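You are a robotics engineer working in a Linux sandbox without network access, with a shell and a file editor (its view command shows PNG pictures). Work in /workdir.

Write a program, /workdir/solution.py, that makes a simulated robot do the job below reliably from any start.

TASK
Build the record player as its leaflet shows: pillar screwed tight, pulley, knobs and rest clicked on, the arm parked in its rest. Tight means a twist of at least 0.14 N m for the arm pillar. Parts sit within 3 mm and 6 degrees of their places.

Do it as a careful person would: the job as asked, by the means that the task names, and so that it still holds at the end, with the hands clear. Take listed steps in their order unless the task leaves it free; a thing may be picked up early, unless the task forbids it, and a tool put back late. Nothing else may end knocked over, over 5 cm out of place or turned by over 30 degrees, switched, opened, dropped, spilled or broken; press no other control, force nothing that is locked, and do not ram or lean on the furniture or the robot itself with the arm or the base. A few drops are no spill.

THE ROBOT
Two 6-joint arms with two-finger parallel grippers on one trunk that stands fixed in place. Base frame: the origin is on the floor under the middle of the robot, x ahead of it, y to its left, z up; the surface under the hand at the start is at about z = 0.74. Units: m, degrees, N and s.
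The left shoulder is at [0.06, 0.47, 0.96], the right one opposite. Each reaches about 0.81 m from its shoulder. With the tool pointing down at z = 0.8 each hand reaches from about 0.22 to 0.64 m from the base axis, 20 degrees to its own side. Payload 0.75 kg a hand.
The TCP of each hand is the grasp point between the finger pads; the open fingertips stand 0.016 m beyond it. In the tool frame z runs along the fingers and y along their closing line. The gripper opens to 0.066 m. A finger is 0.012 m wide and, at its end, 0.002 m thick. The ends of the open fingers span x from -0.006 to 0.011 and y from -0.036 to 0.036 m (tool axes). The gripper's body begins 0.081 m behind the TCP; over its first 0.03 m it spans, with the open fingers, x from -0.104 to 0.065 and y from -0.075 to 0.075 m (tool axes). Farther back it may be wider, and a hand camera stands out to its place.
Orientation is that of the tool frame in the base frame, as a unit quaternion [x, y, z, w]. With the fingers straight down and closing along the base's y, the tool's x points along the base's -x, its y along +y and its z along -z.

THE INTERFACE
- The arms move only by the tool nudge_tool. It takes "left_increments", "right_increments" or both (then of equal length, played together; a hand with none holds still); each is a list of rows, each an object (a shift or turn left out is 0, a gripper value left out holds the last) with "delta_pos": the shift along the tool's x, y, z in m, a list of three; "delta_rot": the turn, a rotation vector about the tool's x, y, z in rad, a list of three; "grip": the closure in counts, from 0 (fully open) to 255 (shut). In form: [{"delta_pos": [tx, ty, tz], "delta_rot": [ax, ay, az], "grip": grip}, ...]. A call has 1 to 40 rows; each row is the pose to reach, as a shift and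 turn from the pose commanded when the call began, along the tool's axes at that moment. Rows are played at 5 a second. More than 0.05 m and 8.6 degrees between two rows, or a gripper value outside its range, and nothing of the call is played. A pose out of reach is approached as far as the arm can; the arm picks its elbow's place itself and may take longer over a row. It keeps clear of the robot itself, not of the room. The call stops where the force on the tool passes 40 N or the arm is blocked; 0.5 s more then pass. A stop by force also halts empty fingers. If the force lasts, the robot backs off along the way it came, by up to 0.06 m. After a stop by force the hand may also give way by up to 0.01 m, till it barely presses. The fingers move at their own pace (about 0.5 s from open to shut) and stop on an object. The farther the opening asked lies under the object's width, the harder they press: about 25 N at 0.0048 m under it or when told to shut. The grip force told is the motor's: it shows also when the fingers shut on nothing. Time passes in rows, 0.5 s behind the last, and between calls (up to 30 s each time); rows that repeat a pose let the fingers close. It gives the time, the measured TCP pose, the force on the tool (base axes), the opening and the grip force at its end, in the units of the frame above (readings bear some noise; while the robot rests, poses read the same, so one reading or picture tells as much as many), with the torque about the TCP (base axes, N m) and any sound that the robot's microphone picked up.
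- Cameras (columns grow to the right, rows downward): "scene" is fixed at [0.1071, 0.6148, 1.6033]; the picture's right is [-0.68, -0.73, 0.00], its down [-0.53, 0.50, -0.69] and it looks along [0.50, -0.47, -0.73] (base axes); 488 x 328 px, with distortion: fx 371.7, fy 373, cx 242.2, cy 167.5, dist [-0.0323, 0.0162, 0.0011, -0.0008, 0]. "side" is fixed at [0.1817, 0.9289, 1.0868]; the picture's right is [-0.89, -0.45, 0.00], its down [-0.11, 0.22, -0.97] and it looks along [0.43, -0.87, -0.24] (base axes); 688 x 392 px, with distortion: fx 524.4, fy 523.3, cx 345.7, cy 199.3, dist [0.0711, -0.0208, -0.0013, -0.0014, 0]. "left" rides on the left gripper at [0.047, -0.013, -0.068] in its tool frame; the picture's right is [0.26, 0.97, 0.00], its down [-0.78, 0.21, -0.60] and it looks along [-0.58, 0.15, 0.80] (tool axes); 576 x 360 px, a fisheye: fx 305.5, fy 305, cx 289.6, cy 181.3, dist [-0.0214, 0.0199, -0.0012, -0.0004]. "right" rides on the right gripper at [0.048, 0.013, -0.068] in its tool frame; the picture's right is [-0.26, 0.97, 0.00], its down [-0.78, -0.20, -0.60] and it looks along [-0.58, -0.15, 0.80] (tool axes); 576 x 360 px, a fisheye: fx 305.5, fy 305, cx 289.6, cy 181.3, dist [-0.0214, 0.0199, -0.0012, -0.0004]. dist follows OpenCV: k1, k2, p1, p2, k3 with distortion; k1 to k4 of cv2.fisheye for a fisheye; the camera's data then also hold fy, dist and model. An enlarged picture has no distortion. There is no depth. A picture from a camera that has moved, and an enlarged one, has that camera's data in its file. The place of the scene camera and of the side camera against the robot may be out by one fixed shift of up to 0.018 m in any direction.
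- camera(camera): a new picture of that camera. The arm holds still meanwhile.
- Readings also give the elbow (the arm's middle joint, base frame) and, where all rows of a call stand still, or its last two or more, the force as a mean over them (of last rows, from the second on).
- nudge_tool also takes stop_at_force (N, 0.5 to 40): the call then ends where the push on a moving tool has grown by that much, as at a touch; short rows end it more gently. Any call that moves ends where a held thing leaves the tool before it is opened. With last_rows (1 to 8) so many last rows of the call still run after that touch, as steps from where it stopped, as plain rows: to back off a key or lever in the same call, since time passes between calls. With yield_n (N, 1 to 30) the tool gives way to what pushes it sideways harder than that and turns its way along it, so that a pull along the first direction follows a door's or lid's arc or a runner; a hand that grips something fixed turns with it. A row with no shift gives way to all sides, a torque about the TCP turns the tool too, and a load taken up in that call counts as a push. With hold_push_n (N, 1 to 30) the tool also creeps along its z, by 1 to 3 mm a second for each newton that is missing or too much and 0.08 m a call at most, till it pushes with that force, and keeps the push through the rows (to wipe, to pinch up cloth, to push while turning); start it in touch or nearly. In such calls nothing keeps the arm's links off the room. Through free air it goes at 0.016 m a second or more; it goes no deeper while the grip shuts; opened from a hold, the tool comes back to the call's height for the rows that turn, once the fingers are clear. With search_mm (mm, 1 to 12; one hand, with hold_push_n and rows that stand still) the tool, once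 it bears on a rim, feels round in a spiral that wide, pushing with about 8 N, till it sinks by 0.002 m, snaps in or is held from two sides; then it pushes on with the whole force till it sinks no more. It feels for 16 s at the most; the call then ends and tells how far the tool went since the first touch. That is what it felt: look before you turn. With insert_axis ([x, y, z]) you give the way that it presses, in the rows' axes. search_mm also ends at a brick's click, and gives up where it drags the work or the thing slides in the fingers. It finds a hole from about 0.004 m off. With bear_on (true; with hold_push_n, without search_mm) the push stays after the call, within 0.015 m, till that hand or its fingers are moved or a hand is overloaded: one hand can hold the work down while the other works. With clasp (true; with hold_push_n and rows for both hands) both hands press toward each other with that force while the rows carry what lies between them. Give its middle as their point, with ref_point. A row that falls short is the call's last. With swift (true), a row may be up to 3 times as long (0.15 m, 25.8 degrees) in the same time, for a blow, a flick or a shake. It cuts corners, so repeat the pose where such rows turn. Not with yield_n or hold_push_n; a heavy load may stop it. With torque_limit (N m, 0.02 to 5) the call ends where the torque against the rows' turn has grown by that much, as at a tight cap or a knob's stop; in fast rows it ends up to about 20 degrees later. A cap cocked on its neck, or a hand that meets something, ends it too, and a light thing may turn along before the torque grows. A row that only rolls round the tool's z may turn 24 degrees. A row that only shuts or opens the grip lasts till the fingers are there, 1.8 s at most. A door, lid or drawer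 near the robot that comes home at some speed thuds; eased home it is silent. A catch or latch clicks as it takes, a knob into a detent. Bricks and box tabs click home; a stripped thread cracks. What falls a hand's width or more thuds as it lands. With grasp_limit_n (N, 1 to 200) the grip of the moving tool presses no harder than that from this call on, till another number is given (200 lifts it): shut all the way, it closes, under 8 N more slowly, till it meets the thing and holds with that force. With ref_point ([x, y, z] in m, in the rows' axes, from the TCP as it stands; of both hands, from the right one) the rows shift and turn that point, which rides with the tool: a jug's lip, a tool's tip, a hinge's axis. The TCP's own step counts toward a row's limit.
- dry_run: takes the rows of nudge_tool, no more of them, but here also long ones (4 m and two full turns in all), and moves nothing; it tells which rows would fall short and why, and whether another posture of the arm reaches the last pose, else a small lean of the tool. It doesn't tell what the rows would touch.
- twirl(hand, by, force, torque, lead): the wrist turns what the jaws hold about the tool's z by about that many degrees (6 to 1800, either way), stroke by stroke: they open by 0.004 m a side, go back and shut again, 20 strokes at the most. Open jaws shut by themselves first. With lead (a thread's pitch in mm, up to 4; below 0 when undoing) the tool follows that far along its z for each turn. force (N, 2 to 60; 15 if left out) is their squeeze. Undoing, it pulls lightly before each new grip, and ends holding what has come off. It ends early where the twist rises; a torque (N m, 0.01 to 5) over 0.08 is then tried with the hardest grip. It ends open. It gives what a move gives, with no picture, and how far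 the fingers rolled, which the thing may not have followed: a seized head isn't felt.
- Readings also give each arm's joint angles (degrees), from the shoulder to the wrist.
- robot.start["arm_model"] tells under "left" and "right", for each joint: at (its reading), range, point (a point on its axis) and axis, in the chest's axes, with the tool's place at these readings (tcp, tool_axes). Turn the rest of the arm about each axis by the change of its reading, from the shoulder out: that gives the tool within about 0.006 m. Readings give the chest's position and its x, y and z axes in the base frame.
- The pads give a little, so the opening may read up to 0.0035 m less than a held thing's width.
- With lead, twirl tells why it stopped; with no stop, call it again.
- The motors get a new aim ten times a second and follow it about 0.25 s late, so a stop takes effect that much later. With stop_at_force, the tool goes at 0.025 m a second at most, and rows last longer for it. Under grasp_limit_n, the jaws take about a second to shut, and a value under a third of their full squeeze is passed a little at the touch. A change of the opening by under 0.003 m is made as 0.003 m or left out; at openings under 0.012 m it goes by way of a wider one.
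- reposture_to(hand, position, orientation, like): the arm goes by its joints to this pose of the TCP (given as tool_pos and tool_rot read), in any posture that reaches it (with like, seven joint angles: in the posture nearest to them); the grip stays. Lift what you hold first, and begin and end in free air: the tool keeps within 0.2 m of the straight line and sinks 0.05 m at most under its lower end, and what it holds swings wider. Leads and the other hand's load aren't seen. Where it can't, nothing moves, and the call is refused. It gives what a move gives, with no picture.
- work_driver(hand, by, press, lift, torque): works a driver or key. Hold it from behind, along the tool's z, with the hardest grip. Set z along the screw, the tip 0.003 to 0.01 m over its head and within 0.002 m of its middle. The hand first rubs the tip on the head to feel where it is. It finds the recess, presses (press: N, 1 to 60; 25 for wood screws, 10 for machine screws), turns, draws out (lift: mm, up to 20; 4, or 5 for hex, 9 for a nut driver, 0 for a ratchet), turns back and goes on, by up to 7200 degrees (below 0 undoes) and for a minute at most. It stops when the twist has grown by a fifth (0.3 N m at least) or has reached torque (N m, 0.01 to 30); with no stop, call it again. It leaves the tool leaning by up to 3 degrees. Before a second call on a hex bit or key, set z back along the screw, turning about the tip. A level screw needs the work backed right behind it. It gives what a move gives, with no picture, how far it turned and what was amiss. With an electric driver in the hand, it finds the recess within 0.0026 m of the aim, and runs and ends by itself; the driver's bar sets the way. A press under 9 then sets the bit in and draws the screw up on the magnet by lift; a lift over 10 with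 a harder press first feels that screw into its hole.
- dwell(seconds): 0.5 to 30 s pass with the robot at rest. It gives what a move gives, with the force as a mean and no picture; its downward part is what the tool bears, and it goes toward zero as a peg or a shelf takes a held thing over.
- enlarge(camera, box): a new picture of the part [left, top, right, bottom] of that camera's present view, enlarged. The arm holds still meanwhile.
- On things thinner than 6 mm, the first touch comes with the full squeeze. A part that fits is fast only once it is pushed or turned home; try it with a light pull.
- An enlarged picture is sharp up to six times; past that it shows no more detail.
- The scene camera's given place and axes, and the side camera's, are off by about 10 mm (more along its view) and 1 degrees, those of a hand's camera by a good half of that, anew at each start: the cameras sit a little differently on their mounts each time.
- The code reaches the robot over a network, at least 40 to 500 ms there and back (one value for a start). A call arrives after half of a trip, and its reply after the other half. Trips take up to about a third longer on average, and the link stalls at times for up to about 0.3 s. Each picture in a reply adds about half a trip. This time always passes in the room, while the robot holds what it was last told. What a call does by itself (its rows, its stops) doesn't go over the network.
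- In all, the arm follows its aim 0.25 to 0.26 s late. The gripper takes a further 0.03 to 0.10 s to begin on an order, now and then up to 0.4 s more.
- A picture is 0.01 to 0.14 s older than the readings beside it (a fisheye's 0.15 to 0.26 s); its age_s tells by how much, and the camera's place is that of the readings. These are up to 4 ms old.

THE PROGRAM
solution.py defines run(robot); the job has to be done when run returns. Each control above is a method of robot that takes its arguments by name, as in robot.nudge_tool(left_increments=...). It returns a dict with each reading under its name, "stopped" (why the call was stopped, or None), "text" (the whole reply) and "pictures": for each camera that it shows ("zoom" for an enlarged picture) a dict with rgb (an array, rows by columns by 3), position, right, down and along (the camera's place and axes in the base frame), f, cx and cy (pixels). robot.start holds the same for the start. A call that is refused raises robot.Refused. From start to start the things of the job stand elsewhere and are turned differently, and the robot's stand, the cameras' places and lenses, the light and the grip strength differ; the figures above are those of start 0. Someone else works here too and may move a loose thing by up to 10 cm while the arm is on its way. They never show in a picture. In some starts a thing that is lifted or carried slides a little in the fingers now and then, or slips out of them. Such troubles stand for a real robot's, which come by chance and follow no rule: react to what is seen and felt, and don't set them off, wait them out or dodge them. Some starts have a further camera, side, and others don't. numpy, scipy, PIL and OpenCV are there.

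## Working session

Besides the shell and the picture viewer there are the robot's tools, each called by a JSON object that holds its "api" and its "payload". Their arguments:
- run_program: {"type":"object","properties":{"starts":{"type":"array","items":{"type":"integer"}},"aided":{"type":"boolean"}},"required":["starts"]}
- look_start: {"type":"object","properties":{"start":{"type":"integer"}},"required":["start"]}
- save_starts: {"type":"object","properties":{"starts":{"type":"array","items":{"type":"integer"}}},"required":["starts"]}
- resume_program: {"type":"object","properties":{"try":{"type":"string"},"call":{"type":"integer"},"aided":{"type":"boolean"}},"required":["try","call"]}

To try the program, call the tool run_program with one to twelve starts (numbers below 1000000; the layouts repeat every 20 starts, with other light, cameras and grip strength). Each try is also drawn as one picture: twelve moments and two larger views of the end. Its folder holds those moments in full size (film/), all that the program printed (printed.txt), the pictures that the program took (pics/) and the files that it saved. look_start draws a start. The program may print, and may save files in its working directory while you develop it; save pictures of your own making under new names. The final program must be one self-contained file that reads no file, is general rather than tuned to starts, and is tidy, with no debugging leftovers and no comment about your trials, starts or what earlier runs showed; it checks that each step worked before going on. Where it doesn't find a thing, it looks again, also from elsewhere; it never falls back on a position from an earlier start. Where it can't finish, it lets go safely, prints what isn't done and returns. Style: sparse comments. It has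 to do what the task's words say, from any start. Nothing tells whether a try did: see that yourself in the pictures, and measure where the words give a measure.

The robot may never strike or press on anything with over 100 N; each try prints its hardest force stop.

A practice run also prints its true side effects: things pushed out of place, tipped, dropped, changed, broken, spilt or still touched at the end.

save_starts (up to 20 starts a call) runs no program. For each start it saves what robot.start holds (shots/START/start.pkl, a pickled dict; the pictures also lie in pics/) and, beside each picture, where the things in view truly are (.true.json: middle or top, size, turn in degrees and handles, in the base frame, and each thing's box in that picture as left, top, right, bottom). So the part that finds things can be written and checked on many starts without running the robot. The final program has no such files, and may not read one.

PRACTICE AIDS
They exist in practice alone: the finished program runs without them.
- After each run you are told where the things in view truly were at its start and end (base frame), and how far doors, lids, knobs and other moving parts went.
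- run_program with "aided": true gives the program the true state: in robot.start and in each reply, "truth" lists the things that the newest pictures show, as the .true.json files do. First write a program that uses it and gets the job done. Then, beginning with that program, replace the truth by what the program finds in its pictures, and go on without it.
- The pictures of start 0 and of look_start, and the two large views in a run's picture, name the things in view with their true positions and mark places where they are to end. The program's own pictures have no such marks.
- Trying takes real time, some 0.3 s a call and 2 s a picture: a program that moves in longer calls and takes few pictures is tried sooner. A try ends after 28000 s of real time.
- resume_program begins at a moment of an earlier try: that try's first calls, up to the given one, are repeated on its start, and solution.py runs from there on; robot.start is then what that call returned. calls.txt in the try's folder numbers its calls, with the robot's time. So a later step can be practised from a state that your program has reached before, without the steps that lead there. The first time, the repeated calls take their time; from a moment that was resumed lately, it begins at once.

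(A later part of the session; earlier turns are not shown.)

```bash
cd /workdir; cat runs/02[1-4]_start*/log.txt | grep "^locate" | sed -E 's/^locate (.*) (0\.[0-9]+) \[.*/\1:\2/' | python -c "
import sys,collections
D=collections.defaultdict(list)
for l in sys.stdin:
    a,b=l.strip().rsplit(':',1); D[a].append(int(b[2:4]))
for k,v in D.items(): v.sort(); print(k,len(v),v[:22],'med',v[len(v)//2])"; grep -E "^locate.* 0\.([0-5]|6[0-6])" runs/02[2-4]_start*/log.txt | sed -E 's/ +/ /g; s/\[ /[/g; s/ \]/]/g; s/runs.//; s/.log.txt:locate//' | cut -c1-120
```

```text
pulley 51 [2, 4, 5, 7, 83, 84, 84, 85, 86, 86, 86, 87, 87, 87, 87, 91, 91, 91, 91, 91, 91, 91] med 92
idler wheel 38 [83, 84, 85, 87, 88, 88, 88, 88, 88, 88, 89, 89, 89, 90, 90, 90, 90, 90, 90, 90, 90, 90] med 90
knob 75 [2, 10, 14, 36, 44, 78, 79, 80, 84, 85, 85, 85, 85, 85, 85, 85, 85, 85, 85, 85, 85, 85] med 87
platter 34 [24, 46, 51, 78, 79, 81, 82, 82, 83, 83, 83, 83, 83, 83, 83, 84, 85, 85, 85, 85, 86, 86] med 85
pillar 48 [49, 56, 57, 58, 61, 62, 63, 64, 64, 68, 69, 73, 73, 74, 75, 75, 75, 75, 76, 76, 76, 76] med 76
arm rest 50 [3, 4, 9, 18, 42, 44, 50, 56, 56, 57, 57, 57, 57, 59, 59, 59, 59, 60, 60, 60, 61, 61] med 68
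tone arm 34 [62, 66, 67, 68, 68, 68, 70, 70, 70, 72, 72, 73, 73, 73, 74, 74, 74, 75, 75, 75, 76, 76] med 75
balance weight 53 [8, 18, 22, 28, 65, 66, 69, 75, 77, 78, 78, 79, 79, 80, 81, 81, 81, 82, 82, 83, 84, 85] med 86
pickup head 11 [85, 85, 86, 86, 87, 87, 88, 88, 89, 90, 90] med 87
022_start60 idler wheel 0.90 [-0.5 0.8 0.9] [0.4 0.3 -46.7] [32, 33]
022_start60 knob 0.89 [-5.4 1.9 0.5] [-0.7 -2.2 0.] [35, 36]
022_start60 knob 0.89 [-6.3 1. 1.5] [0.5 -1.3 0.] [43, 44]
022_start60 platter 0.86 [-5.4 1.6 0.6] [0.1 0.3 0.] [51, 52]
022_start60 platter 0.82 [-0.5 0.2 0.2] [0.1 -0.3 -0.] [59, 60]
022_start60 arm rest 0.68 [-0.2 -0.5 0.3] [-0.1 0.7 -0.9] [83, 84]
022_start60 balance weight 0.79 [0.4 0.4 0.1] [-0.1 -0.1 -0.] [115, 116]
022_start60 balance weight 0.65 [0.7 -2.9 -0.8] [-27.4 -0.8 0.5] [125, 126]
022_start63 knob 0.84 [-0.8 0.4 -0.2] [-0.2 0.1 0.] [40, 41]
022_start63 knob 0.36 [-11.5 -19.2 7.4] [10.1 13.3 133.4] [48, 49]
022_start63 platter 0.86 [-5.3 -3.7 -0.] [-0.2 0.1 0.] [60, 61]
022_start63 platter 0.83 [0.4 1.1 0.5] [0.5 -0.2 -0.] [68, 69]
022_start63 pillar 0.56 [-51.8 -57.9 5.8] [13. 84. -20.8] [71, 72]
022_start63 arm rest 0.57 [74. -16.4 -1.9] [-89.4 8.5 2.3] [86, 87]
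022_start63 arm rest 0.56 [69.5 -15.4 -2.8] [0.1 0.3 39.2] [90, 91]
022_start63 arm rest 0.57 [-16. -76.3 35.1] [127.9 -124.8 1.8] [94, 95]
022_start63 arm rest 0.56 [-14. -67. -16.2] [8.4 7.4 -88.5] [98, 99]
022_start63 arm rest 0.78 [-0.2 0.8 0.4] [0.3 -0. 1.9] [105, 106]
022_start63 arm rest 0.64 [-1.4 0.1 0.2] [0.9 1.2 -177.9] [110, 111]
022_start63 tone arm 0.73 [0.2 0.6 0.7] [0.2 -0.7 -0.] [118, 119]
022_start63 tone arm 0.66 [0.2 2.1 -0.8] [-0.7 0.4 0.3] [126, 127]
022_start63 balance weight 0.18 [-4.2 3.5 6.1] [1.2 -19.4 1.7] [151, 152]
022_start63 balance weight 0.90 [1.4 -2.1 15.6] [174.6 0.5 -0.3] [155, 156]
022_start63 balance weight 0.90 [0.5 -4.1 -2.3] [-0.9 -1.4 0.] [160, 161]
022_start63 balance weight 0.89 [0.2 -0. 0.2] [-0. -0.4 -0.] [163, 164]
022_start63 balance weight 0.90 [-0.2 -0.3 -0.1] [-2.5 0.2 0.] [167, 168]
022_start63 balance weight 0.90 [-0.7 5.3 -2.5] [3.6 0.1 -0.] [172, 173]
022_start63 balance weight 0.90 [-0.3 0.1 -0.] [-2.6 -0.1 -0.] [175, 176]
022_start65 idler wheel 0.92 [-1.7 -0.3 0.1] [-0.5 2.2 -0.] [24, 25]
022_start65 idler wheel 0.93 [-0.1 0.5 0.9] [0.5 -0. 0.] [32, 33]
022_start65 knob 0.92 [-1.7 0.7 0.3] [0.3 -0. -0.] [35, 36]
022_start65 knob 0.87 [-0.3 -2.4 4.4] [-0.7 0.5 -0.] [51, 52]
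022_start65 knob 0.89 [0. -0.4 0.1] [-0.1 0.1 -32.4] [55, 56]
022_start65 platter 0.88 [0.1 0.6 -0.2] [0.3 -0. 0.] [71, 72]
022_start65 pillar 0.80 [-0.7 0.6 -1.2] [0.4 0.1 178.1] [87, 88]
022_start65 arm rest 0.86 [3.5 -0.6 0.5] [-0.3 -1.3 -1.8] [90, 91]
022_start65 arm rest 0.70 [0.6 0.7 1.] [0.5 -0.1 -0.6] [95, 96]
022_start65 tone arm 0.70 [0.6 -0.3 -0.2] [0.4 -0.2 0.2] [119, 120]
022_start65 balance weight 0.80 [-2.5 -1.1 0.5] [-0.6 1.4 -131.5] [130, 131]
022_start65 balance weight 0.88 [-0. -0.2 0.1] [0.2 0.1 -179.9] [150, 151]
022_start65 balance weight 0.87 [0.1 -0.1 -0.3] [0.1 -0.1 0.] [153, 154]
022_start65 balance weight 0.87 [-0. -0.3 -0.] [0.1 -0. -179.8] [161, 162]
022_start70 idler wheel 0.90 [0.3 0. -0.5] [-0.2 0.2 -47.4] [30, 31]
022_start70 platter 0.87 [-2. -0.3 0.4] [0. 0.3 -0.] [49, 50]
022_start70 platter 0.83 [0.2 -0.2 -0.6] [-0.5 -0.2 -0.] [57, 58]
022_start70 pillar 0.79 [0.7 1.2 -0.2] [0.4 -0.1 0.] [74, 75]
022_start70 arm rest 0.85 [-0.9 5.5 0.9] [0.2 -0.7 -0.1] [77, 78]
022_start70 arm rest 0.72 [-0.9 -0.5 -3.7] [0.3 -0. -1.6] [82, 83]
022_start70 tone arm 0.75 [-1.6 1.7 -1.3] [-0.1 -0.3 0.1] [102, 103]
022_start70 balance weight 0.86 [-1.3 -0.3 0.3] [-0.6 3.2 163.9] [113, 114]
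022_start70 balance weight 0.85 [0.2 0.1 18.2] [-0.2 180. 0.1] [117, 118]
023_start70 balance weight 0.86 [-2.3 0.3 0.5] [-1.8 -1.5 -0.] [8, 9]
023_start70 pickup head 0.85 [-0. 0.1 -3.6] [1.9 0.9 0.3] [19, 20]
023_start70 tone arm 0.67 [-1.3 2.4 -1.7] [-0.2 0.3 -0.1] [22, 23]
024_start81 idler wheel 0.88 [0.4 0.6 -1.7] [-2.8 1.9 -0.] [22, 23]
024_start81 idler wheel 0.89 [-0.4 -0.1 1.1] [0.1 0.3 143.9] [30, 31]
024_start81 knob 0.89 [0.1 -0.3 3.3] [-0.3 -3. 0.] [41, 42]
024_start81 platter 0.87 [0.3 0.8 0.9] [0.1 0.1 0.] [49, 50]
024_start81 platter 0.24 [-5.3 -28.6 -5.6] [-4.7 2.6 129.5] [54, 55]
024_start81 platter 0.87 [1. -0.6 0.3] [-0.3 -0. 0.] [58, 59]
024_start81 platter 0.85 [0.3 -0.4 -0.1] [0.5 0.4 0.] [66, 67]
024_start81 pillar 0.76 [0.6 1.5 0.2] [-0.2 -1.1 16.1] [77, 78]
024_start81 arm rest 0.88 [-3.9 1.1 -0.9] [0.2 0.2 2.3] [85, 86]
024_start81 arm rest 0.74 [-1.7 0.6 -0.] [0.1 -0.2 -0.7] [90, 91]
024_start81 tone arm 0.77 [0.7 0.6 0.3] [-0.6 -0.9 -0.] [98, 99]
024_start81 tone arm 0.78 [-0. -0.3 -0.] [0. -0.1 0.1] [105, 106]
024_start81 tone arm 0.78 [0.1 0.2 -0.3] [-0. -0.1 -0.] [112, 113]
024_start81 tone arm 0.79 [0.1 0. 0.1] [-0. 0.1 -0.1] [119, 120]
024_start81 tone arm 0.78 [0.2 0.2 -0.2] [0. -0.2 0.] [136, 137]
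024_start81 tone arm 0.78 [-0.2 0.1 0.1] [-0. 0.1 0.] [143, 144]
024_start81 tone arm 0.77 [0.3 0.1 0.1] [0. 0.1 -0.] [160, 161]
024_start84 idler wheel 0.90 [0. 0. 0.5] [-0.1 -0.3 -30.4] [29, 30]
024_start84 idler wheel 0.91 [-1.4 -3.4 0.9] [0.6 0.5 -0.] [31, 32]
024_start84 idler wheel 0.90 [-0. -0.3 -1.1] [0.1 -0. 69.7] [39, 40]
024_start84 knob 0.91 [-4.1 -1. 2.1] [0.9 0.5 0.] [42, 43]
024_start84 knob 0.80 [1.5 0.6 -0.9] [0.5 1.3 -179.9] [55, 56]
024_start84 knob 0.86 [-1.4 0.6 3.9] [0.4 -0.2 0.] [63, 64]
024_start84 knob 0.88 [0.8 1.1 0.2] [0.2 -0.2 0.] [68, 69]
024_start84 knob 0.87 [0.1 1.2 -0.2] [0.2 -0.2 115.2] [73, 74]
024_start84 knob 0.88 [0.3 0.8 -0.1] [0.2 -0.1 -0.] [78, 79]
024_start84 knob 0.88 [0.3 0.8 -0.1] [0.2 -0.3 0.] [89, 90]
024_start84 knob 0.88 [-0.2 1.1 0.3] [0.2 -0.1 -0.] [94, 95]
024_start84 knob 0.87 [0.3 1. -0.] [0.2 -0.3 0.] [99, 100]
024_start84 knob 0.88 [0.2 0.9 0.1] [0.1 -0.3 115.3] [110, 111]
024_start86 idler wheel 0.91 [0.1 -0.4 0.9] [0.1 0. 137.1] [28, 29]
024_start86 knob 0.85 [-0.1 0.2 0.1] [0.2 0.2 0.] [44, 45]
024_start86 knob 0.85 [0.2 0.7 -0.2] [0.2 0.2 0.] [49, 50]
024_start86 knob 0.85 [0.4 -0.3 0.] [0.1 0.2 0.] [54, 55]
024_start86 knob 0.85 [0.1 0.4 -0.1] [0.2 0.2 0.] [66, 67]
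024_start86 knob 0.85 [0.2 0.5 -0.1] [0.2 0.3 0.] [71, 72]
024_start86 knob 0.85 [0.3 0.7 -0.4] [0.2 0.2 0.] [76, 77]
024_start86 knob 0.85 [0.3 0.2 -0.1] [0.2 0.1 0.] [88, 89]
024_start86 knob 0.85 [0.1 0.2 -0.1] [0.2 0.2 0.] [93, 94]
024_start87 pulley 0.93 [-0.1 0.3 -0.2] [-0.5 0.2 -0.] [19, 20]
024_start87 pulley 0.92 [0.4 0.8 0.1] [0.2 -0.5 -0.] [22, 23]
024_start87 pulley 0.92 [0.2 -0. 0.] [-0.2 0.1 0.] [25, 26]
024_start87 pulley 0.91 [-0.5 0.7 -0.7] [-0.2 -0.4 0.5] [40, 41]
024_start87 pulley 0.93 [0. 0. 0.1] [-0. 0.2 0.] [43, 44]
024_start87 pulley 0.92 [-0.4 -0.1 -0.2] [-0.1 0.1 -0.] [58, 59]
024_start88 idler wheel 0.88 [-0.6 0.1 0.7] [0.4 2.9 0.] [24, 25]
024_start88 idler wheel 0.91 [-0.6 0.4 0.8] [0.1 0. -0.] [32, 33]
024_start88 knob 0.90 [0.3 0.1 -0.] [-0.1 -1. 0.] [35, 36]
024_start88 knob 0.90 [-0.4 0.3 1.1] [0.2 -2. 0.] [43, 44]
024_start88 platter 0.88 [0.2 0.5 0.2] [0.1 -0. 0.] [51, 52]
024_start88 platter 0.85 [-0.1 0.6 0.1] [0.1 0.2 -21.5] [59, 60]
024_start88 pillar 0.79 [0.2 0.1 0.5] [-0.1 -1. -0.] [64, 65]
024_start88 pillar 0.79 [0.5 0.9 -0.] [0.6 0.6 -0.] [76, 77]
024_start88 arm rest 0.80 [-0.6 -0.4 1.3] [-0.1 -1. 0.3] [79, 80]
024_start88 arm rest 0.71 [-2.5 -0.2 -1.] [0.1 0.4 0.8] [84, 85]
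024_start88 tone arm 0.76 [-1.7 -1.1 3.4] [0.7 0.6 0.2] [92, 93]
024_start88 tone arm 0.75 [0.8 0. 0.3] [0.1 -0.2 -0.3] [100, 101]
024_start88 balance weight 0.81 [1.1 1.5 0.4] [2.3 0.4 -0.] [111, 112]
024_start88 pickup head 0.86 [1. -0.1 -0.9] [3.9 2.2 0.3] [122, 123]
024_start88 tone arm 0.77 [-0.4 0.2 -0.1] [0.4 -0.6 0.5] [125, 126]
024_start89 pulley 0.93 [-1. 0.3 2.3] [-0.2 0.5 -0.] [12, 13]
024_start89 idler wheel 0.91 [0.7 0.4 0.2] [-0. 2.1 0.] [20, 21]
024_start89 knob 0.90 [-0.4 0.5 1.4] [0.3 -0.7 -0.] [31, 32]
024_start89 knob 0.87 [0.4 -1.3 0.4] [0.2 -0.3 -0.] [39, 40]
024_start89 knob 0.87 [-0.2 0.4 -0.1] [0.2 0.1 3.7] [44, 45]
024_start89 knob 0.87 [-0.2 0.5 -0.3] [0.2 0.1 0.] [49, 50]
024_start89 knob 0.86 [-0.2 0.2 -0.1] [0.3 0.2 0.] [54, 55]
024_start89 knob 0.87 [0.5 -0.4 -0.3] [0.2 -0.1 0.] [66, 67]
024_start89 knob 0.87 [-0.2 0.2 -0.2] [0.3 -0.1 3.5] [76, 77]
024_start89 knob 0.87 [-0. 0.1 -0.2] [0.4 0. 0.] [88, 89]
024_start89 knob 0.87 [0.1 0.8 -0.3] [0.3 -0.1 0.] [93, 94]
024_start91 idler wheel 0.90 [-2.1 -0.9 1.4] [2.3 0.5 -0.] [22, 23]
024_start91 idler wheel 0.87 [2. 3.2 -8.2] [0.3 -0.3 -0.] [30, 31]
024_start91 knob 0.02 [0.4 -0.2 -1.1] [-0.6 -2.7 0.] [33, 34]
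024_start91 platter 0.83 [-1.8 3.9 0.1] [0.5 -0.1 0.] [55, 56]
024_start91 platter 0.79 [0.2 1.4 -0.4] [0.3 -0. -0.] [63, 64]
024_start91 pillar 0.57 [-2.9 -1.9 33.1] [73.8 130.1 -47.8] [77, 78]
024_start91 pillar 0.76 [-0. -0.6 -3.8] [0.2 -0. 150.] [89, 90]
024_start91 arm rest 0.76 [0.2 -6.9 2.] [-0. -0. -3.9] [100, 101]
024_start91 arm rest 0.76 [-1.5 1.3 0.5] [-0.1 -0.5 -0.6] [102, 103]
024_start91 arm rest 0.68 [0.1 1.7 -1.] [-0.1 -0.4 3.6] [107, 108]
024_start91 tone arm 0.73 [1.3 -6. 2.4] [0.1 -0.5 0.3] [119, 120]
024_start91 tone arm 0.68 [-0.1 0.1 -1.5] [-1.1 0.5 0.1] [135, 136]
024_start91 balance weight 0.82 [3.2 -1. 0.5] [-1.5 0.6 -0.] [146, 147]
024_start91 pickup head 0.87 [-0.7 8.1 0.2] [3.2 2.1 1.4] [149, 150]
024_start91 pickup head 0.88 [-1.2 -0.4 -0.3] [0.6 0.4 -0.6] [154, 155]
024_start91 pickup head 0.85 [0.1 -0.6 -3.8] [2.1 0.3 -0.3] [162, 163]
024_start91 tone arm 0.62 [-0.4 -0.1 0.2] [-0.1 0.4 0.] [165, 166]
024_start91 balance weight 0.83 [-0.7 -1.5 0.1] [-0.7 -0.5 -0.] [168, 169]
024_start92 idler wheel 0.90 [-0.4 -0.8 1.4] [0.3 -0.3 -161.4] [58, 59]
024_start92 knob 0.91 [-8.1 -2.2 1.] [0.3 -1.3 0.] [76, 77]
024_start92 knob 0.88 [-1.3 0.8 -0.1] [0.3 0.3 -0.] [81, 82]
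024_start92 knob 0.85 [1.8 2.6 0.7] [0.1 -0.1 0.3] [83, 84]
024_start92 platter 0.83 [-0.2 -0.7 -0.3] [0.2 -0.2 154.7] [99, 100]
024_start92 pillar 0.78 [0.1 0.6 -1.6] [0.4 0.9 -0.] [112, 113]
024_start92 arm rest 0.80 [-2.3 4.1 -11.4] [0.5 1.7 -6.8] [115, 116]
024_start92 arm rest 0.81 [1.4 -0.5 -0.6] [0.3 0.2 -0.3] [120, 121]
024_start92 arm rest 0.74 [1.2 -0.7 -4.9] [-0.8 0.3 -1.6] [125, 126]
024_start92 tone arm 0.75 [-4.9 10.5 1.8] [0.5 -0.1 -0.2] [133, 134]
024_start92 tone arm 0.73 [-0.1 -0.2 -0.6] [0.1 -0.4 0.2] [141, 142]
024_start92 balance weight 0.79 [-3.2 0.2 18.7] [178. 25.2 0.2] [152, 153]
024_start92 pickup head 0.87 [0. 0. -1.7] [2.1 1.4 0.3] [163, 164]
024_start92 tone arm 0.70 [0.2 -0.1 0.2] [0.7 -0.8 0.5] [166, 167]
024_start98 pulley 0.91 [-0.6 0.3 0.8] [0.8 1.2 -0.] [12, 13]
024_start98 pulley 0.92 [-0. 0.1 0.3] [0.1 -0. -0.] [14, 15]
024_start98 idler wheel 0.83 [-0.6 -0.6 1.] [-0.3 0.4 127.3] [32, 33]
024_start98 knob 0.89 [-3.3 1.2 3.3] [0.5 -0.4 0.] [35, 36]
024_start98 platter 0.87 [-2.2 -0.4 0.6] [-0.1 0.2 0.] [51, 52]
024_start98 pillar 0.58 [-48.1 -73.8 10.3] [-43.6 25.8 9.] [65, 66]
024_start98 pillar 0.68 [-0.5 -0.5 1.6] [-0.1 0.1 -2.1] [71, 72]
024_start98 pillar 0.61 [-4. 26.4 33.] [117. -46.8 54.3] [76, 77]
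024_start98 pillar 0.78 [-1. -1.3 -4.6] [0.4 -0.3 -0.] [80, 81]
024_start98 pillar 0.79 [-0. -0.1 0.1] [-0.1 -0.1 0.] [83, 84]
024_start98 pillar 0.63 [5.2 -5.7 5.3] [-10.1 -36.8 -66.5] [92, 93]
024_start98 pillar 0.64 [-1. -0. -0.4] [-0.5 3.4 -0.] [96, 97]
024_start98 pillar 0.64 [-0.1 -0.5 0.4] [-1.1 0.7 0.] [100, 101]
024_start98 pillar 0.62 [-49.6 -45.4 16.1] [17.7 83.8 -31.2] [110, 111]
024_start99 pulley 0.92 [-0.4 -0.9 0.] [0.3 -0.2 -0.] [17, 18]
024_start99 pulley 0.92 [-0.7 -0.6 -0.1] [-0. 0.3 -15.1] [19, 20]
024_start99 pulley 0.84 [0. -0.4 6.8] [-0.5 0.2 -0.] [27, 28]
024_start99 pulley 0.83 [-1.3 -0. 0.7] [0.3 0.4 177.4] [32, 33]
024_start99 idler wheel 0.88 [-0.4 -0.6 0.4] [-0.3 2.9 0.] [37, 38]
024_start99 idler wheel 0.85 [-0.6 -0.8 0.5] [1.1 0.2 -29.9] [42, 43]
024_start99 idler wheel 0.84 [-0.5 -1.1 -0.6] [-0.1 0.2 -0.] [44, 45]
024_start99 idler wheel 0.90 [-0.4 -1.3 0.4] [0.1 -0.3 42.5] [52, 53]
024_start99 knob 0.89 [-0.1 0.9 -0.] [0.4 -1.3 -0.] [57, 58]
024_start99 knob 0.89 [0.1 0.6 0.5] [0.3 -1.1 -0.] [65, 66]
024_start99 platter 0.88 [-0.5 -0.1 -0.2] [-0. 0.1 0.] [73, 74]
024_start99 platter 0.83 [-0.2 -1.8 -0.2] [0.8 0.2 -0.] [81, 82]
024_start99 pillar 0.73 [1.6 3.2 0.5] [-0.5 -0.1 -0.] [85, 86]
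024_start99 pillar 0.79 [0.3 -0.2 0.2] [-0.4 0.1 75.1] [95, 96]
024_start99 pillar 0.74 [0. -0.1 -0.5] [-0.1 0.5 -0.] [103, 104]
024_start99 arm rest 0.85 [-1.1 -0.4 1.2] [-0.7 0.2 -2.] [111, 112]
024_start99 arm rest 0.69 [-1.3 0.1 -3.2] [1.5 -0.4 -1.5] [116, 117]
024_start99 tone arm 0.70 [0.8 -0.2 0.7] [-0.4 -1.2 0.1] [124, 125]
024_start99 tone arm 0.68 [-0.3 0.1 -0.2] [0.4 1. -0.3] [132, 133]
024_start99 balance weight 0.89 [0.2 4.1 -0.8] [-2.5 -0. -0.] [135, 136]
024_start99 balance weight 0.81 [0.4 -0.1 0.6] [-0.7 0.4 179.] [143, 144]
024_start99 tone arm 0.68 [-0.6 0.5 -0.2] [0.4 1. -0.1] [157, 158]
024_start99 balance weight 0.81 [0.3 -0.7 1.] [-0.1 -2. 178.8] [160, 161]
```

```bash
cd /workdir; ls; wc src/*.py; cat dev/exp.py; cat solution.py; cat dev/ed.py; cat sm.sh lg.sh
```

```text
bak
dev
lg.sh
mont.py
pics
runs
shots
sm.sh
solution.py
src
start0
tab.py
    87    257   1877 src/a_geom.py
   363   2690  20020 src/b_vision.py
   175    935   6487 src/c_shapes.py
   250   1646  13161 src/d_arm.py
   120    704   5402 src/e_room.py
    77    577   4440 src/f_calib.py
   119   1002   7214 src/g_parts.py
   156   1181   9052 src/h_bench.py
   211   1459  12963 src/i_eyes.py
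   108    668   5761 src/j_hands.py
   209   1483  12311 src/k_fit.py
   146   1235  10140 src/l_haul.py
    91    357   3920 src/m_job.py
  2112  14194 112748 total
exec(open('/workdir/dev/p1.py').read().split("if __name__")[0])
def resume(robot,run,n):
    spy=Spy(robot,n); j=load(f'/workdir/runs/{run}/ck_{n}.pkl',spy)
    R=j.arms[0].readings; old=[a.read() for a in j.arms]; R.update(spy.dwell(seconds=0.5))
    for o,a in zip(old,j.arms): a.command=a.read()@inv(o)@a.command
    return j
def guarded(f):
    try: f()
    except Exception: L('CRASH',traceback.format_exc()[-900:])
exec(open('/workdir/dev/exp.py').read())
whole=run
def run(robot): guarded(lambda: whole(robot))
def sub(f,a,b):
    f='/workdir/src/'+f; s=open(f).read(); assert a in s,(f,a); open(f,'w').write(s.replace(a,b,1))
def cut(f,a,b,new):
    f='/workdir/src/'+f; s=open(f).read(); i=s.index(a); j=s.index(b,i+1) if b else len(s); open(f,'w').write(s[:i]+new+s[j:])
#!/bin/bash
# sm.sh run starts... : troubles and ends
r=$1; shift
for s in "$@"; do echo "=== $s"; grep -E "^== CK STEP|TROUBLE|^END|CRASH|Error" runs/${r}_start$s/log.txt | sed -E 's/ +/ /g; s/== CK STEP ([0-9]) .* call ([0-9]+) t ([0-9]+).*/[\1@\2]/; s/!! TROUBLE [0-9None]+ (.*) call ([0-9]+) .*line ([0-9]+), in (.*)/!\1 @\2 (\4);/' | cut -c1-130 | tr '\n' ' '; echo; done
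#!/bin/bash
# lg.sh run start [tail]
grep -vE "^     feed|^(left|right) [0-9] met|^  File|^    +[~^a-z]|Traceback|^  push|^ion" runs/$1_start$2/log.txt | sed -E 's/ +/ /g; s/\[ /[/g; s/ \]/]/g; s/stopped in row ([0-9]+) \([a-z]+ hand\): (.{22})[^;]*;[a-z ]* one/STOP r\1 \2/' | cut -c1-170 | tail -n ${3:-12}
```

```bash
cd /workdir; cat src/g_parts.py src/h_bench.py
```

```text
def pinches(point, closing, width, bite=4, tip=TIP, cost=0.0, pitch=7.5):
    """Grasps (tool pose in the part's frame, width, cost) on a point, from all round a closing line; in mm."""
    grasps = []
    for side, degrees in itertools.product((1, -1), np.arange(0, 360, pitch)):
        z = turn(closing, degrees) @ (EY if abs(closing[2]) > 1e-6 else -EZ)
        R = np.c_[np.cross(side * closing, z), side * closing, z]
        grasps.append((frame(R, (np.array(point) + bite * z) * MM - R @ tip), width * MM, cost))
    return grasps


def spins(count):
    return np.array([frame(turn(EZ, 360 * i / count)) for i in range(count)])


LEAD = 2.4 * MM
UPRIGHT, ON_SIDE, ON_FLANK, UPSIDE_DOWN = np.eye(3), turn(EX, 90), turn(EY, 90), turn(EX, 180)


class Part:
    """A kind of part: its shape, the ways it lies and is held, how it goes onto its host, and where one that clicks is pressed."""

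    def __init__(self, name, shape, paint, grasps, folds, lays, seats, depth, way=-EZ, host=None, crown=None):
        self.name, self.shape, self.paint, self.spins, self.host = name, shape, paint, spins(folds), host
        self.crown, self.clicks = crown, crown is not None
        self.seats = [frame(seat[:3, :3], seat[:3, 3] * MM) for seat in seats]
        self.depth, self.way, self.round, self.twins = depth * MM, way, folds > 2, []
        self.run_up = -way * (self.depth + 0.014)
        self.cloud = np.vstack([shape.corners, shape.edges(EX)[0][::9]])
        self.middle = (self.cloud.min(0) + self.cloud.max(0)) / 2
        self.radius = norm(self.cloud - self.middle, axis=1).max()
        self.lays = [self.lying(R) for R in lays]
        leans = [turn(EX, 20), turn(EX, 40)] if self.round and len(lays) > 1 else []
        self.attitudes = np.array([spun @ self.lying(R) for R in [*lays, *leans]
                                   for spun in spins(1 if self.round and abs(R[2, 2]) > 0.99 else 60 if self.radius > 0.05 else 24)])
        self.grasps, self.widths, self.costs = (np.array(x) for x in zip(*[g for g in grasps if self.allows(*g[:2])]))

    def lying(self, R):
        return frame(R, -R @ self.middle * (1, 1, 0) - (self.cloud @ R[2]).min() * EZ)

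    def allows(self, grasp, width):
        """Whether the hand keeps clear of the part but for the two pads."""
        fingers = apply(grasp, (finger_cloud(width)[:, None] + grid(2 * MM, 2 * MM, (EX, EZ))[1::2]).reshape(-1, 3))
        return min(solid.gap(fingers).min() for solid in self.shape.solids) > -0.3 * MM and apply(inv(grasp), self.cloud)[:, 2].min() > -0.06

    def turned(self, A, B):
        """The angle between two poses of the part, its symmetry aside."""
        if not self.round:
            return min(apart(A, B @ spun)[1] for spun in self.spins)
        tilt = angle(A[:3, 2], B[:3, 2])
        return min(tilt, 180 - tilt) if self in REVERSIBLE else tilt


def rest_grasps():
    return [g for closing in (EX, EY) for z, bite, cost in ((26, 4, 0), (26, 1, 0.3), (13, 2.5, 0.5)) for g in pinches((0, 0, z), closing, 13.5, bite, cost=cost)]


def tone_arm_grasps():
    hub = [g for h in (0, -20, 20) for g in pinches((0, 0, 10), turn(EZ, h) @ EX, 22, cost=abs(h) / 60)]
    return hub + [g for h in range(0, 180, 15) for g in pinches((0, -25, 9.2), turn(EY, h) @ EX, 8, 3, cost=0.8, pitch=10)]


def head_grasps():
    return pinches((0, -16, 0), EX, 17.8) + pinches((0, -16, 0), EY, 32, cost=0.3) + pinches((0, -16, -2), EZ, 18, cost=0.6)


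PULLEY = Part("pulley", pulley_shape(), "brass", pinches((0, 0, 8), EX, 13.8), 24, (UPRIGHT, ON_SIDE), [at(*MOTOR, 2.8)], 9.5, crown=14)
IDLER = Part("idler wheel", idler_shape(), "red", pinches((0, 0, 6.5), EX, 35.5, 3), 24, (UPRIGHT, ON_SIDE), [at(*IDLER_PIN, 4)], 12.3)
KNOB = Part("knob", knob_shape(), "brass", pinches((0, 0, 9), EX, 22), 24, (UPRIGHT, ON_SIDE, UPSIDE_DOWN),
            [at(*shaft, 0.9) for shaft in KNOB_SHAFTS], 9.7, crown=16.5)
PLATTER = Part("platter", platter_shape(), "brown", pinches((0, 0, 30), EX, 38.2), 24, (UPRIGHT,), [at(*BEARING, 3)], 13.3)
PILLAR = Part("pillar", pillar_shape(), "black", pinches((0, 0, 25), EX, 22.1, 6, TIP * EZ) + pinches((0, 0, 26), EX, 22.1, 3, cost=0.4), 24,
              (UPRIGHT, turn(EX, 98), UPSIDE_DOWN), [at(*STUD, 0)], 10.2)
REST = Part("arm rest", rest_shape(), "black", rest_grasps(), 2, (UPRIGHT, ON_SIDE, ON_FLANK, UPSIDE_DOWN), [at(*PEG, 0)], 8, crown=38)
TONE_ARM = Part("tone arm", tone_arm_shape(), "pale", tone_arm_grasps(), 1, (turn(EX, 4) @ ON_FLANK, turn(EX, 4) @ ON_FLANK.T, turn(EX, 9), turn(EX, 3) @ turn(EY, 180)),
                [at(*STUD, 32)], 12.2)
WEIGHT = Part("balance weight", weight_shape(), "brass", pinches((0, 0, 9), EX, 23.3), 24, (UPRIGHT, ON_SIDE), [shifted(ALONG_Y, (0, 11, 9.2))], 28.6, -EY, TONE_ARM)
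HEAD = Part("pickup head", head_shape(), "red", head_grasps(), 1, (UPRIGHT, ON_SIDE, ON_SIDE.T, ON_FLANK, ON_FLANK.T, UPSIDE_DOWN),
            [at(0, -104.6, 9.2)], 14.8, EY, TONE_ARM)
PARTS = [PULLEY, IDLER, KNOB, PLATTER, PILLAR, REST, TONE_ARM, WEIGHT, HEAD]
STEPS = [(part, seat) for part in PARTS for seat in part.seats]
REVERSIBLE = (PULLEY, IDLER, WEIGHT)
TONE_ARM.twins = [about(9.2 * MM * EZ, turn(EY, a)) for a in range(30, 360, 30)]
REST.twins = [about(REST.middle, turn(EZ, a) @ R) for a in (0, 90) for R in (UPRIGHT, UPSIDE_DOWN)][1:]


def likeness(views, part, pose, doubt=0.003, degrees=8):
    """The pose fitted from a near guess, and how well its edges and paints then agree with the pictures (0 to 1)."""
    pose, met = settle(views, part.shape, pose, doubt, degrees)
    return pose, (met + np.mean([match(view, part.shape, pose[None], apply(pose, part.middle), 2 * MM)[0][0] for view in views])) / 2


def polish(views, part, pose, score):
    """Try poses near a fit, and look-alike ones, for a better one."""
    tilt = min(18, 0.3 / part.radius)
    jolts = [frame(None, 2.5 * MM * d) for d in AXES] + [about(part.middle, turn(d, tilt)) for d in AXES if not (part.round and d[2])]
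    for _ in range(4):
        best = max((likeness(views, part, pose @ jolt) for jolt in jolts + part.twins), key=lambda fit: fit[1])
        if best[1] < score + 0.004:
            break
        pose, score = best
    return pose, score


def identify(views, part, place, reach, tries=6):
    """The pose of a part that lies somewhere within reach of a place on the ground, and its likeness."""
    poses = frame(None, place) @ part.attitudes
    middles = poses[:, :3, :3] @ part.middle + poses[:, :3, 3]
    centre = np.r_[place[:2], np.median(middles[:, 2])]
    scores, shifts = (np.array(x) for x in zip(*[match(view, part.shape, poses, centre, reach) for view in views]))
    taken, fits = [], [(poses[0], 0.0)]
    for k in np.argsort(-scores.sum(0)):
        if len(taken) == tries or scores[:, k].mean() < max(0.25, 0.75 * scores.mean(0).max()):
            break
        if all(part.turned(poses[k], other) > 22 for other in taken):
            taken.append(poses[k])
            seen = middles[k] + shifts[:, k]
            pose = shifted(poses[k], crossing(views, seen, seen.mean(0), 0.003) - middles[k])
            fits.append(likeness(views, part, settle(views, part.shape, pose, 0.003, 8)[0]))
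    return max(fits, key=lambda fit: fit[1])
GAP = 4 * MM
PINCH = TIP - 4 * MM * EZ
SLOPS = [(about(PINCH, turn(EZ, a) @ turn(EX, b)), np.hypot(a, b)) for a in (0, -15, 15, -30, 30, -42, 42) for b in (0, -12, 12, -22, 22)]
Move = collections.namedtuple("Move", "arm approach opening grasp width end final")


class Thing:
    """One part as it lies on the table or sits on the plinth."""

    def __init__(self, part, pose):
        self.part, self.pose = part, pose
        self.seat = None

    @property
    def middle(self):
        return apply(self.pose, self.part.middle)

    def put(self, pose):
        """Take a measured pose; a part that looks the same from both ends stays the way round it was."""
        reversed_ = self.part in REVERSIBLE and pose[:3, 2] @ (self.pose[:3, 2] + 0.5 * EZ) < 0
        self.pose = pose @ about(self.part.middle, UPSIDE_DOWN) if reversed_ else pose


class Bench:
    """What is known of the table, and how the arms can move a thing about on it."""

    def __init__(self, arms):
        self.arms, self.things, self.ghosts = arms, [], []
        self.board = self.plinth = None

    def place_plinth(self, pose):
        self.plinth = pose
        for thing in self.things:
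            if thing.seat is not None:
                thing.pose = pose @ thing.seat

    def fitted(self, part):
        return [thing for thing in self.things if thing.part is part and thing.seat is not None]

    def loose(self):
        return [thing for thing in self.things if thing.seat is None]

    def missing(self):
        return [part for part in PARTS if sum(thing.part is part for thing in self.things) < len(part.seats)]

    def misfit(self, thing, seat):
        """How far a thing is short of a seat, how far beside its pin, and how far turned."""
        part, host = thing.part, self.host(thing.part)
        off, way = apply(host @ seat, part.middle) - thing.middle, host[:3, :3] @ part.way
        return off @ way, norm(np.cross(off, way)), part.turned(thing.pose, host @ seat)

    def threaded(self, thing):
        """Whether a thing already sits on its pin."""
        part = thing.part
        misfits = [self.misfit(thing, seat) for seat in part.seats if part is not TONE_ARM and (part.host is None or self.fitted(part.host))]
        return any(-5 * MM < short < part.depth - 1.7 * MM and beside < 4.5 * MM and turned < 12 for short, beside, turned in misfits)

    def settle_in(self, thing, seat):
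        thing.pose = self.host(thing.part) @ seat
        thing.seat = inv(self.plinth) @ thing.pose

    def host(self, part):
        """The pose of what a part goes onto."""
        return self.plinth if part.host is None else self.fitted(part.host)[0].pose

    def built(self, without=None):
        shape = Shape().add(PLINTH, np.eye(4))
        for thing in self.things:
            if thing.seat is not None and thing is not without:
                shape.add(thing.part.shape, thing.seat)
        return shape

    def placed(self, without=None):
        fixed = [(STAND, np.eye(4)), (BOARD, self.board), (LEAFLET, self.board), (PLINTH, self.plinth)]
        return [(shape, pose) for shape, pose in fixed if pose is not None] + [(t.part.shape, t.pose) for t in self.things if t is not without]

    def relief(self, without=None):
        return Relief(self.placed(without))

    def grounded(self, thing, relief):
        """The thing's pose with the height set right, where it lies about on the ground as mapped."""
        gap = relief.clearance(thing.pose, thing.part.cloud)
        return shifted(thing.pose, -gap * EZ) if abs(gap) < 7 * MM and thing.seat is None else thing.pose

    def efforts(self, part, poses, relief, slop=np.eye(4), spread=0.0, run_up=(0, 0, 0)):
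        """For each pose of a part, arm and grasp: the least cost over the part's spins, and that spin."""
        tools = (poses[:, None] @ part.spins)[:, :, None] @ (part.grasps @ slop)
        downward = (tools[..., 2, 2] < -0.3) & (np.abs(tools[..., 2, 1]) < 0.87)
        costs = np.full((len(self.arms),) + downward.shape, np.inf)
        for arm, cost in zip(self.arms, costs):
            P = tools[downward]
            cost[downward] = np.maximum(arm.strain(P), arm.strain(frame(None, run_up) @ P)) + 2 * (1 + P[:, 2, 2]) + 0.1 * (arm.joints(P)[0][:, 5] / 90) ** 2
        for width in np.unique(part.widths):
            k = np.isfinite(costs).any(0) & (part.widths == width)
            costs[:, k] += relief.crowding(tools[k], width + 2 * GAP + spread)
        costs = costs.swapaxes(0, 1) + part.costs
        return costs.min(2), costs.argmin(2)

    def spots(self, part, relief):
        """Free, level places on the board or the table where the part could be put down."""
        points = (0.4, 0, 0) + grid(0.5, 0.015)
        points = points[(points[:, 0] > 0.29 + part.radius) & (points[:, 0] < 0.62)]
        points[:, 2] = relief.under(points)
        ring = points[:, None] + (part.radius + 0.012) * spins(12)[:, :3, 0]
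        level = np.abs(relief.under(ring) - points[:, 2:]).max(1) < 1.5 * MM
        points = points[level & (relief.under(points, part.radius + 0.022) < points[:, 2] + 1.5 * MM) & (points[:, 2] < self.board[2, 3] + 3 * MM)]
        wanted = [(0.33, 0), (0.47, 0)] + [(x, side * y) for side in (1, -1) for x, y in ((0.45, 0.15), (0.4, 0.3), (0.52, 0.33))]
        return np.unique([points[norm(points[:, :2] - w, axis=1).argmin()] for w in wanted], axis=0) if len(points) else []

    def stages(self, part, relief, lays):
        """Poses in which a part can wait for another grasp, and what it costs to use each."""
        found = []
        if part is TONE_ARM and self.fitted(PILLAR):
            for spun in spins(24):
                pose = self.plinth @ part.seats[0] @ spun
                if relief.clearance(pose, part.cloud[part.cloud[:, 1] < -0.02], 4 * MM) > 3 * MM:
                    found.append((pose, 1.5))
            lays = part.lays[:2]
        for spot, lay in itertools.product(self.spots(part, relief), lays):
            standing = abs(lay[2, 2]) > 0.99
            rolls = not standing and len(part.spins) > 2
            found += [(frame(spun[:3, :3], spot) @ lay, 1.5 + 2 * rolls + 0.7 * (spot[2] < TABLE + 0.004)) for spun in spins(24)[:24 // len(part.spins) if standing else 24]]
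        return np.array([pose for pose, _ in found]).reshape(-1, 4, 4), np.array([cost for _, cost in found])

    def starts(self, thing, relief):
        """For each arm and grasp: the least cost of taking the thing where it lies, the tool's pose on it and the opening for that.
        Fingers that come askew turn the thing as they shut."""
        part, pose = thing.part, self.grounded(thing, relief)
        slops, askew = (np.array(x) for x in zip(*SLOPS))
        costs, spun = (np.concatenate(x) for x in zip(*[self.efforts(part, pose[None], relief, slop, 0.4 * MM * a) for slop, a in SLOPS]))
        costs += (askew * (0.05 + part.radius))[:, None, None]
        k = costs.argmin(0)
        return costs.min(0), part.spins[np.take_along_axis(spun, k[None], 0)[0]] @ part.grasps @ slops[k], part.widths + 2 * GAP + 0.4 * MM * askew[k]

    def plan(self, thing, poses, run_up=(0, 0, 0)):
        """The next move that brings a thing nearer one of these poses, by way of other places and grasps where it has to."""
        part, relief, goals = thing.part, self.relief(thing), len(poses)
        start, approaches, openings = self.starts(thing, relief)
        togo, tolls = np.zeros(goals), np.zeros(0)
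        costs, spun = self.efforts(part, poses, relief, run_up=run_up)
        lean = np.degrees(np.arccos(np.clip(-poses[:, None, 2, :3] @ part.grasps[:, :3, 2].T, -1, 1)))
        costs += (lean / (15 if part is PILLAR else 35)) ** 2
        for lays, enough in ((part.lays[:1], 1.5), (part.lays[1:], 5)):
            if (start + costs + togo[:, None, None]).min() > enough and np.isfinite(start.min()) and not self.threaded(thing):
                stages, fees = self.stages(part, relief, lays)
                poses, togo, tolls = np.concatenate([poses, stages]), np.r_[togo, fees + np.inf], np.r_[tolls, fees]
                costs, spun = (np.concatenate(x) for x in zip((costs, spun), self.efforts(part, stages, relief)))
                for _ in range(4):
                    togo[goals:] = (costs[goals:] + (costs + togo[:, None, None]).min(0)).min((1, 2), initial=np.inf) + tolls
        total = start + costs + togo[:, None, None]
        if not np.isfinite(total.min()):
            raise Stuck(thing)
        k, i, g = np.unravel_index(total.argmin(), total.shape)
        move = Move(self.arms[i], approaches[i, g], openings[i, g], part.grasps[g], part.widths[g], poses[k] @ part.spins[spun[k, i, g]], k < goals)
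        L('plan',part.name,self.arms[i].side,'goal' if k<goals else 'stage %s z%.0f'%(poses[k][:3,3],angle(poses[k][:3,2],EZ)),'cost %.1f %.1f %.1f'%(start[i,g],costs[k,i,g],togo[k]),'w%.0f/%.0f'%(mm(part.widths[g]),mm(move.opening)),'tilt %.0f %.0f'%(angle((thing.pose@move.approach)[:3,2],-EZ),angle((move.end@move.grasp)[:3,2],-EZ))) #dbg
        return move
```

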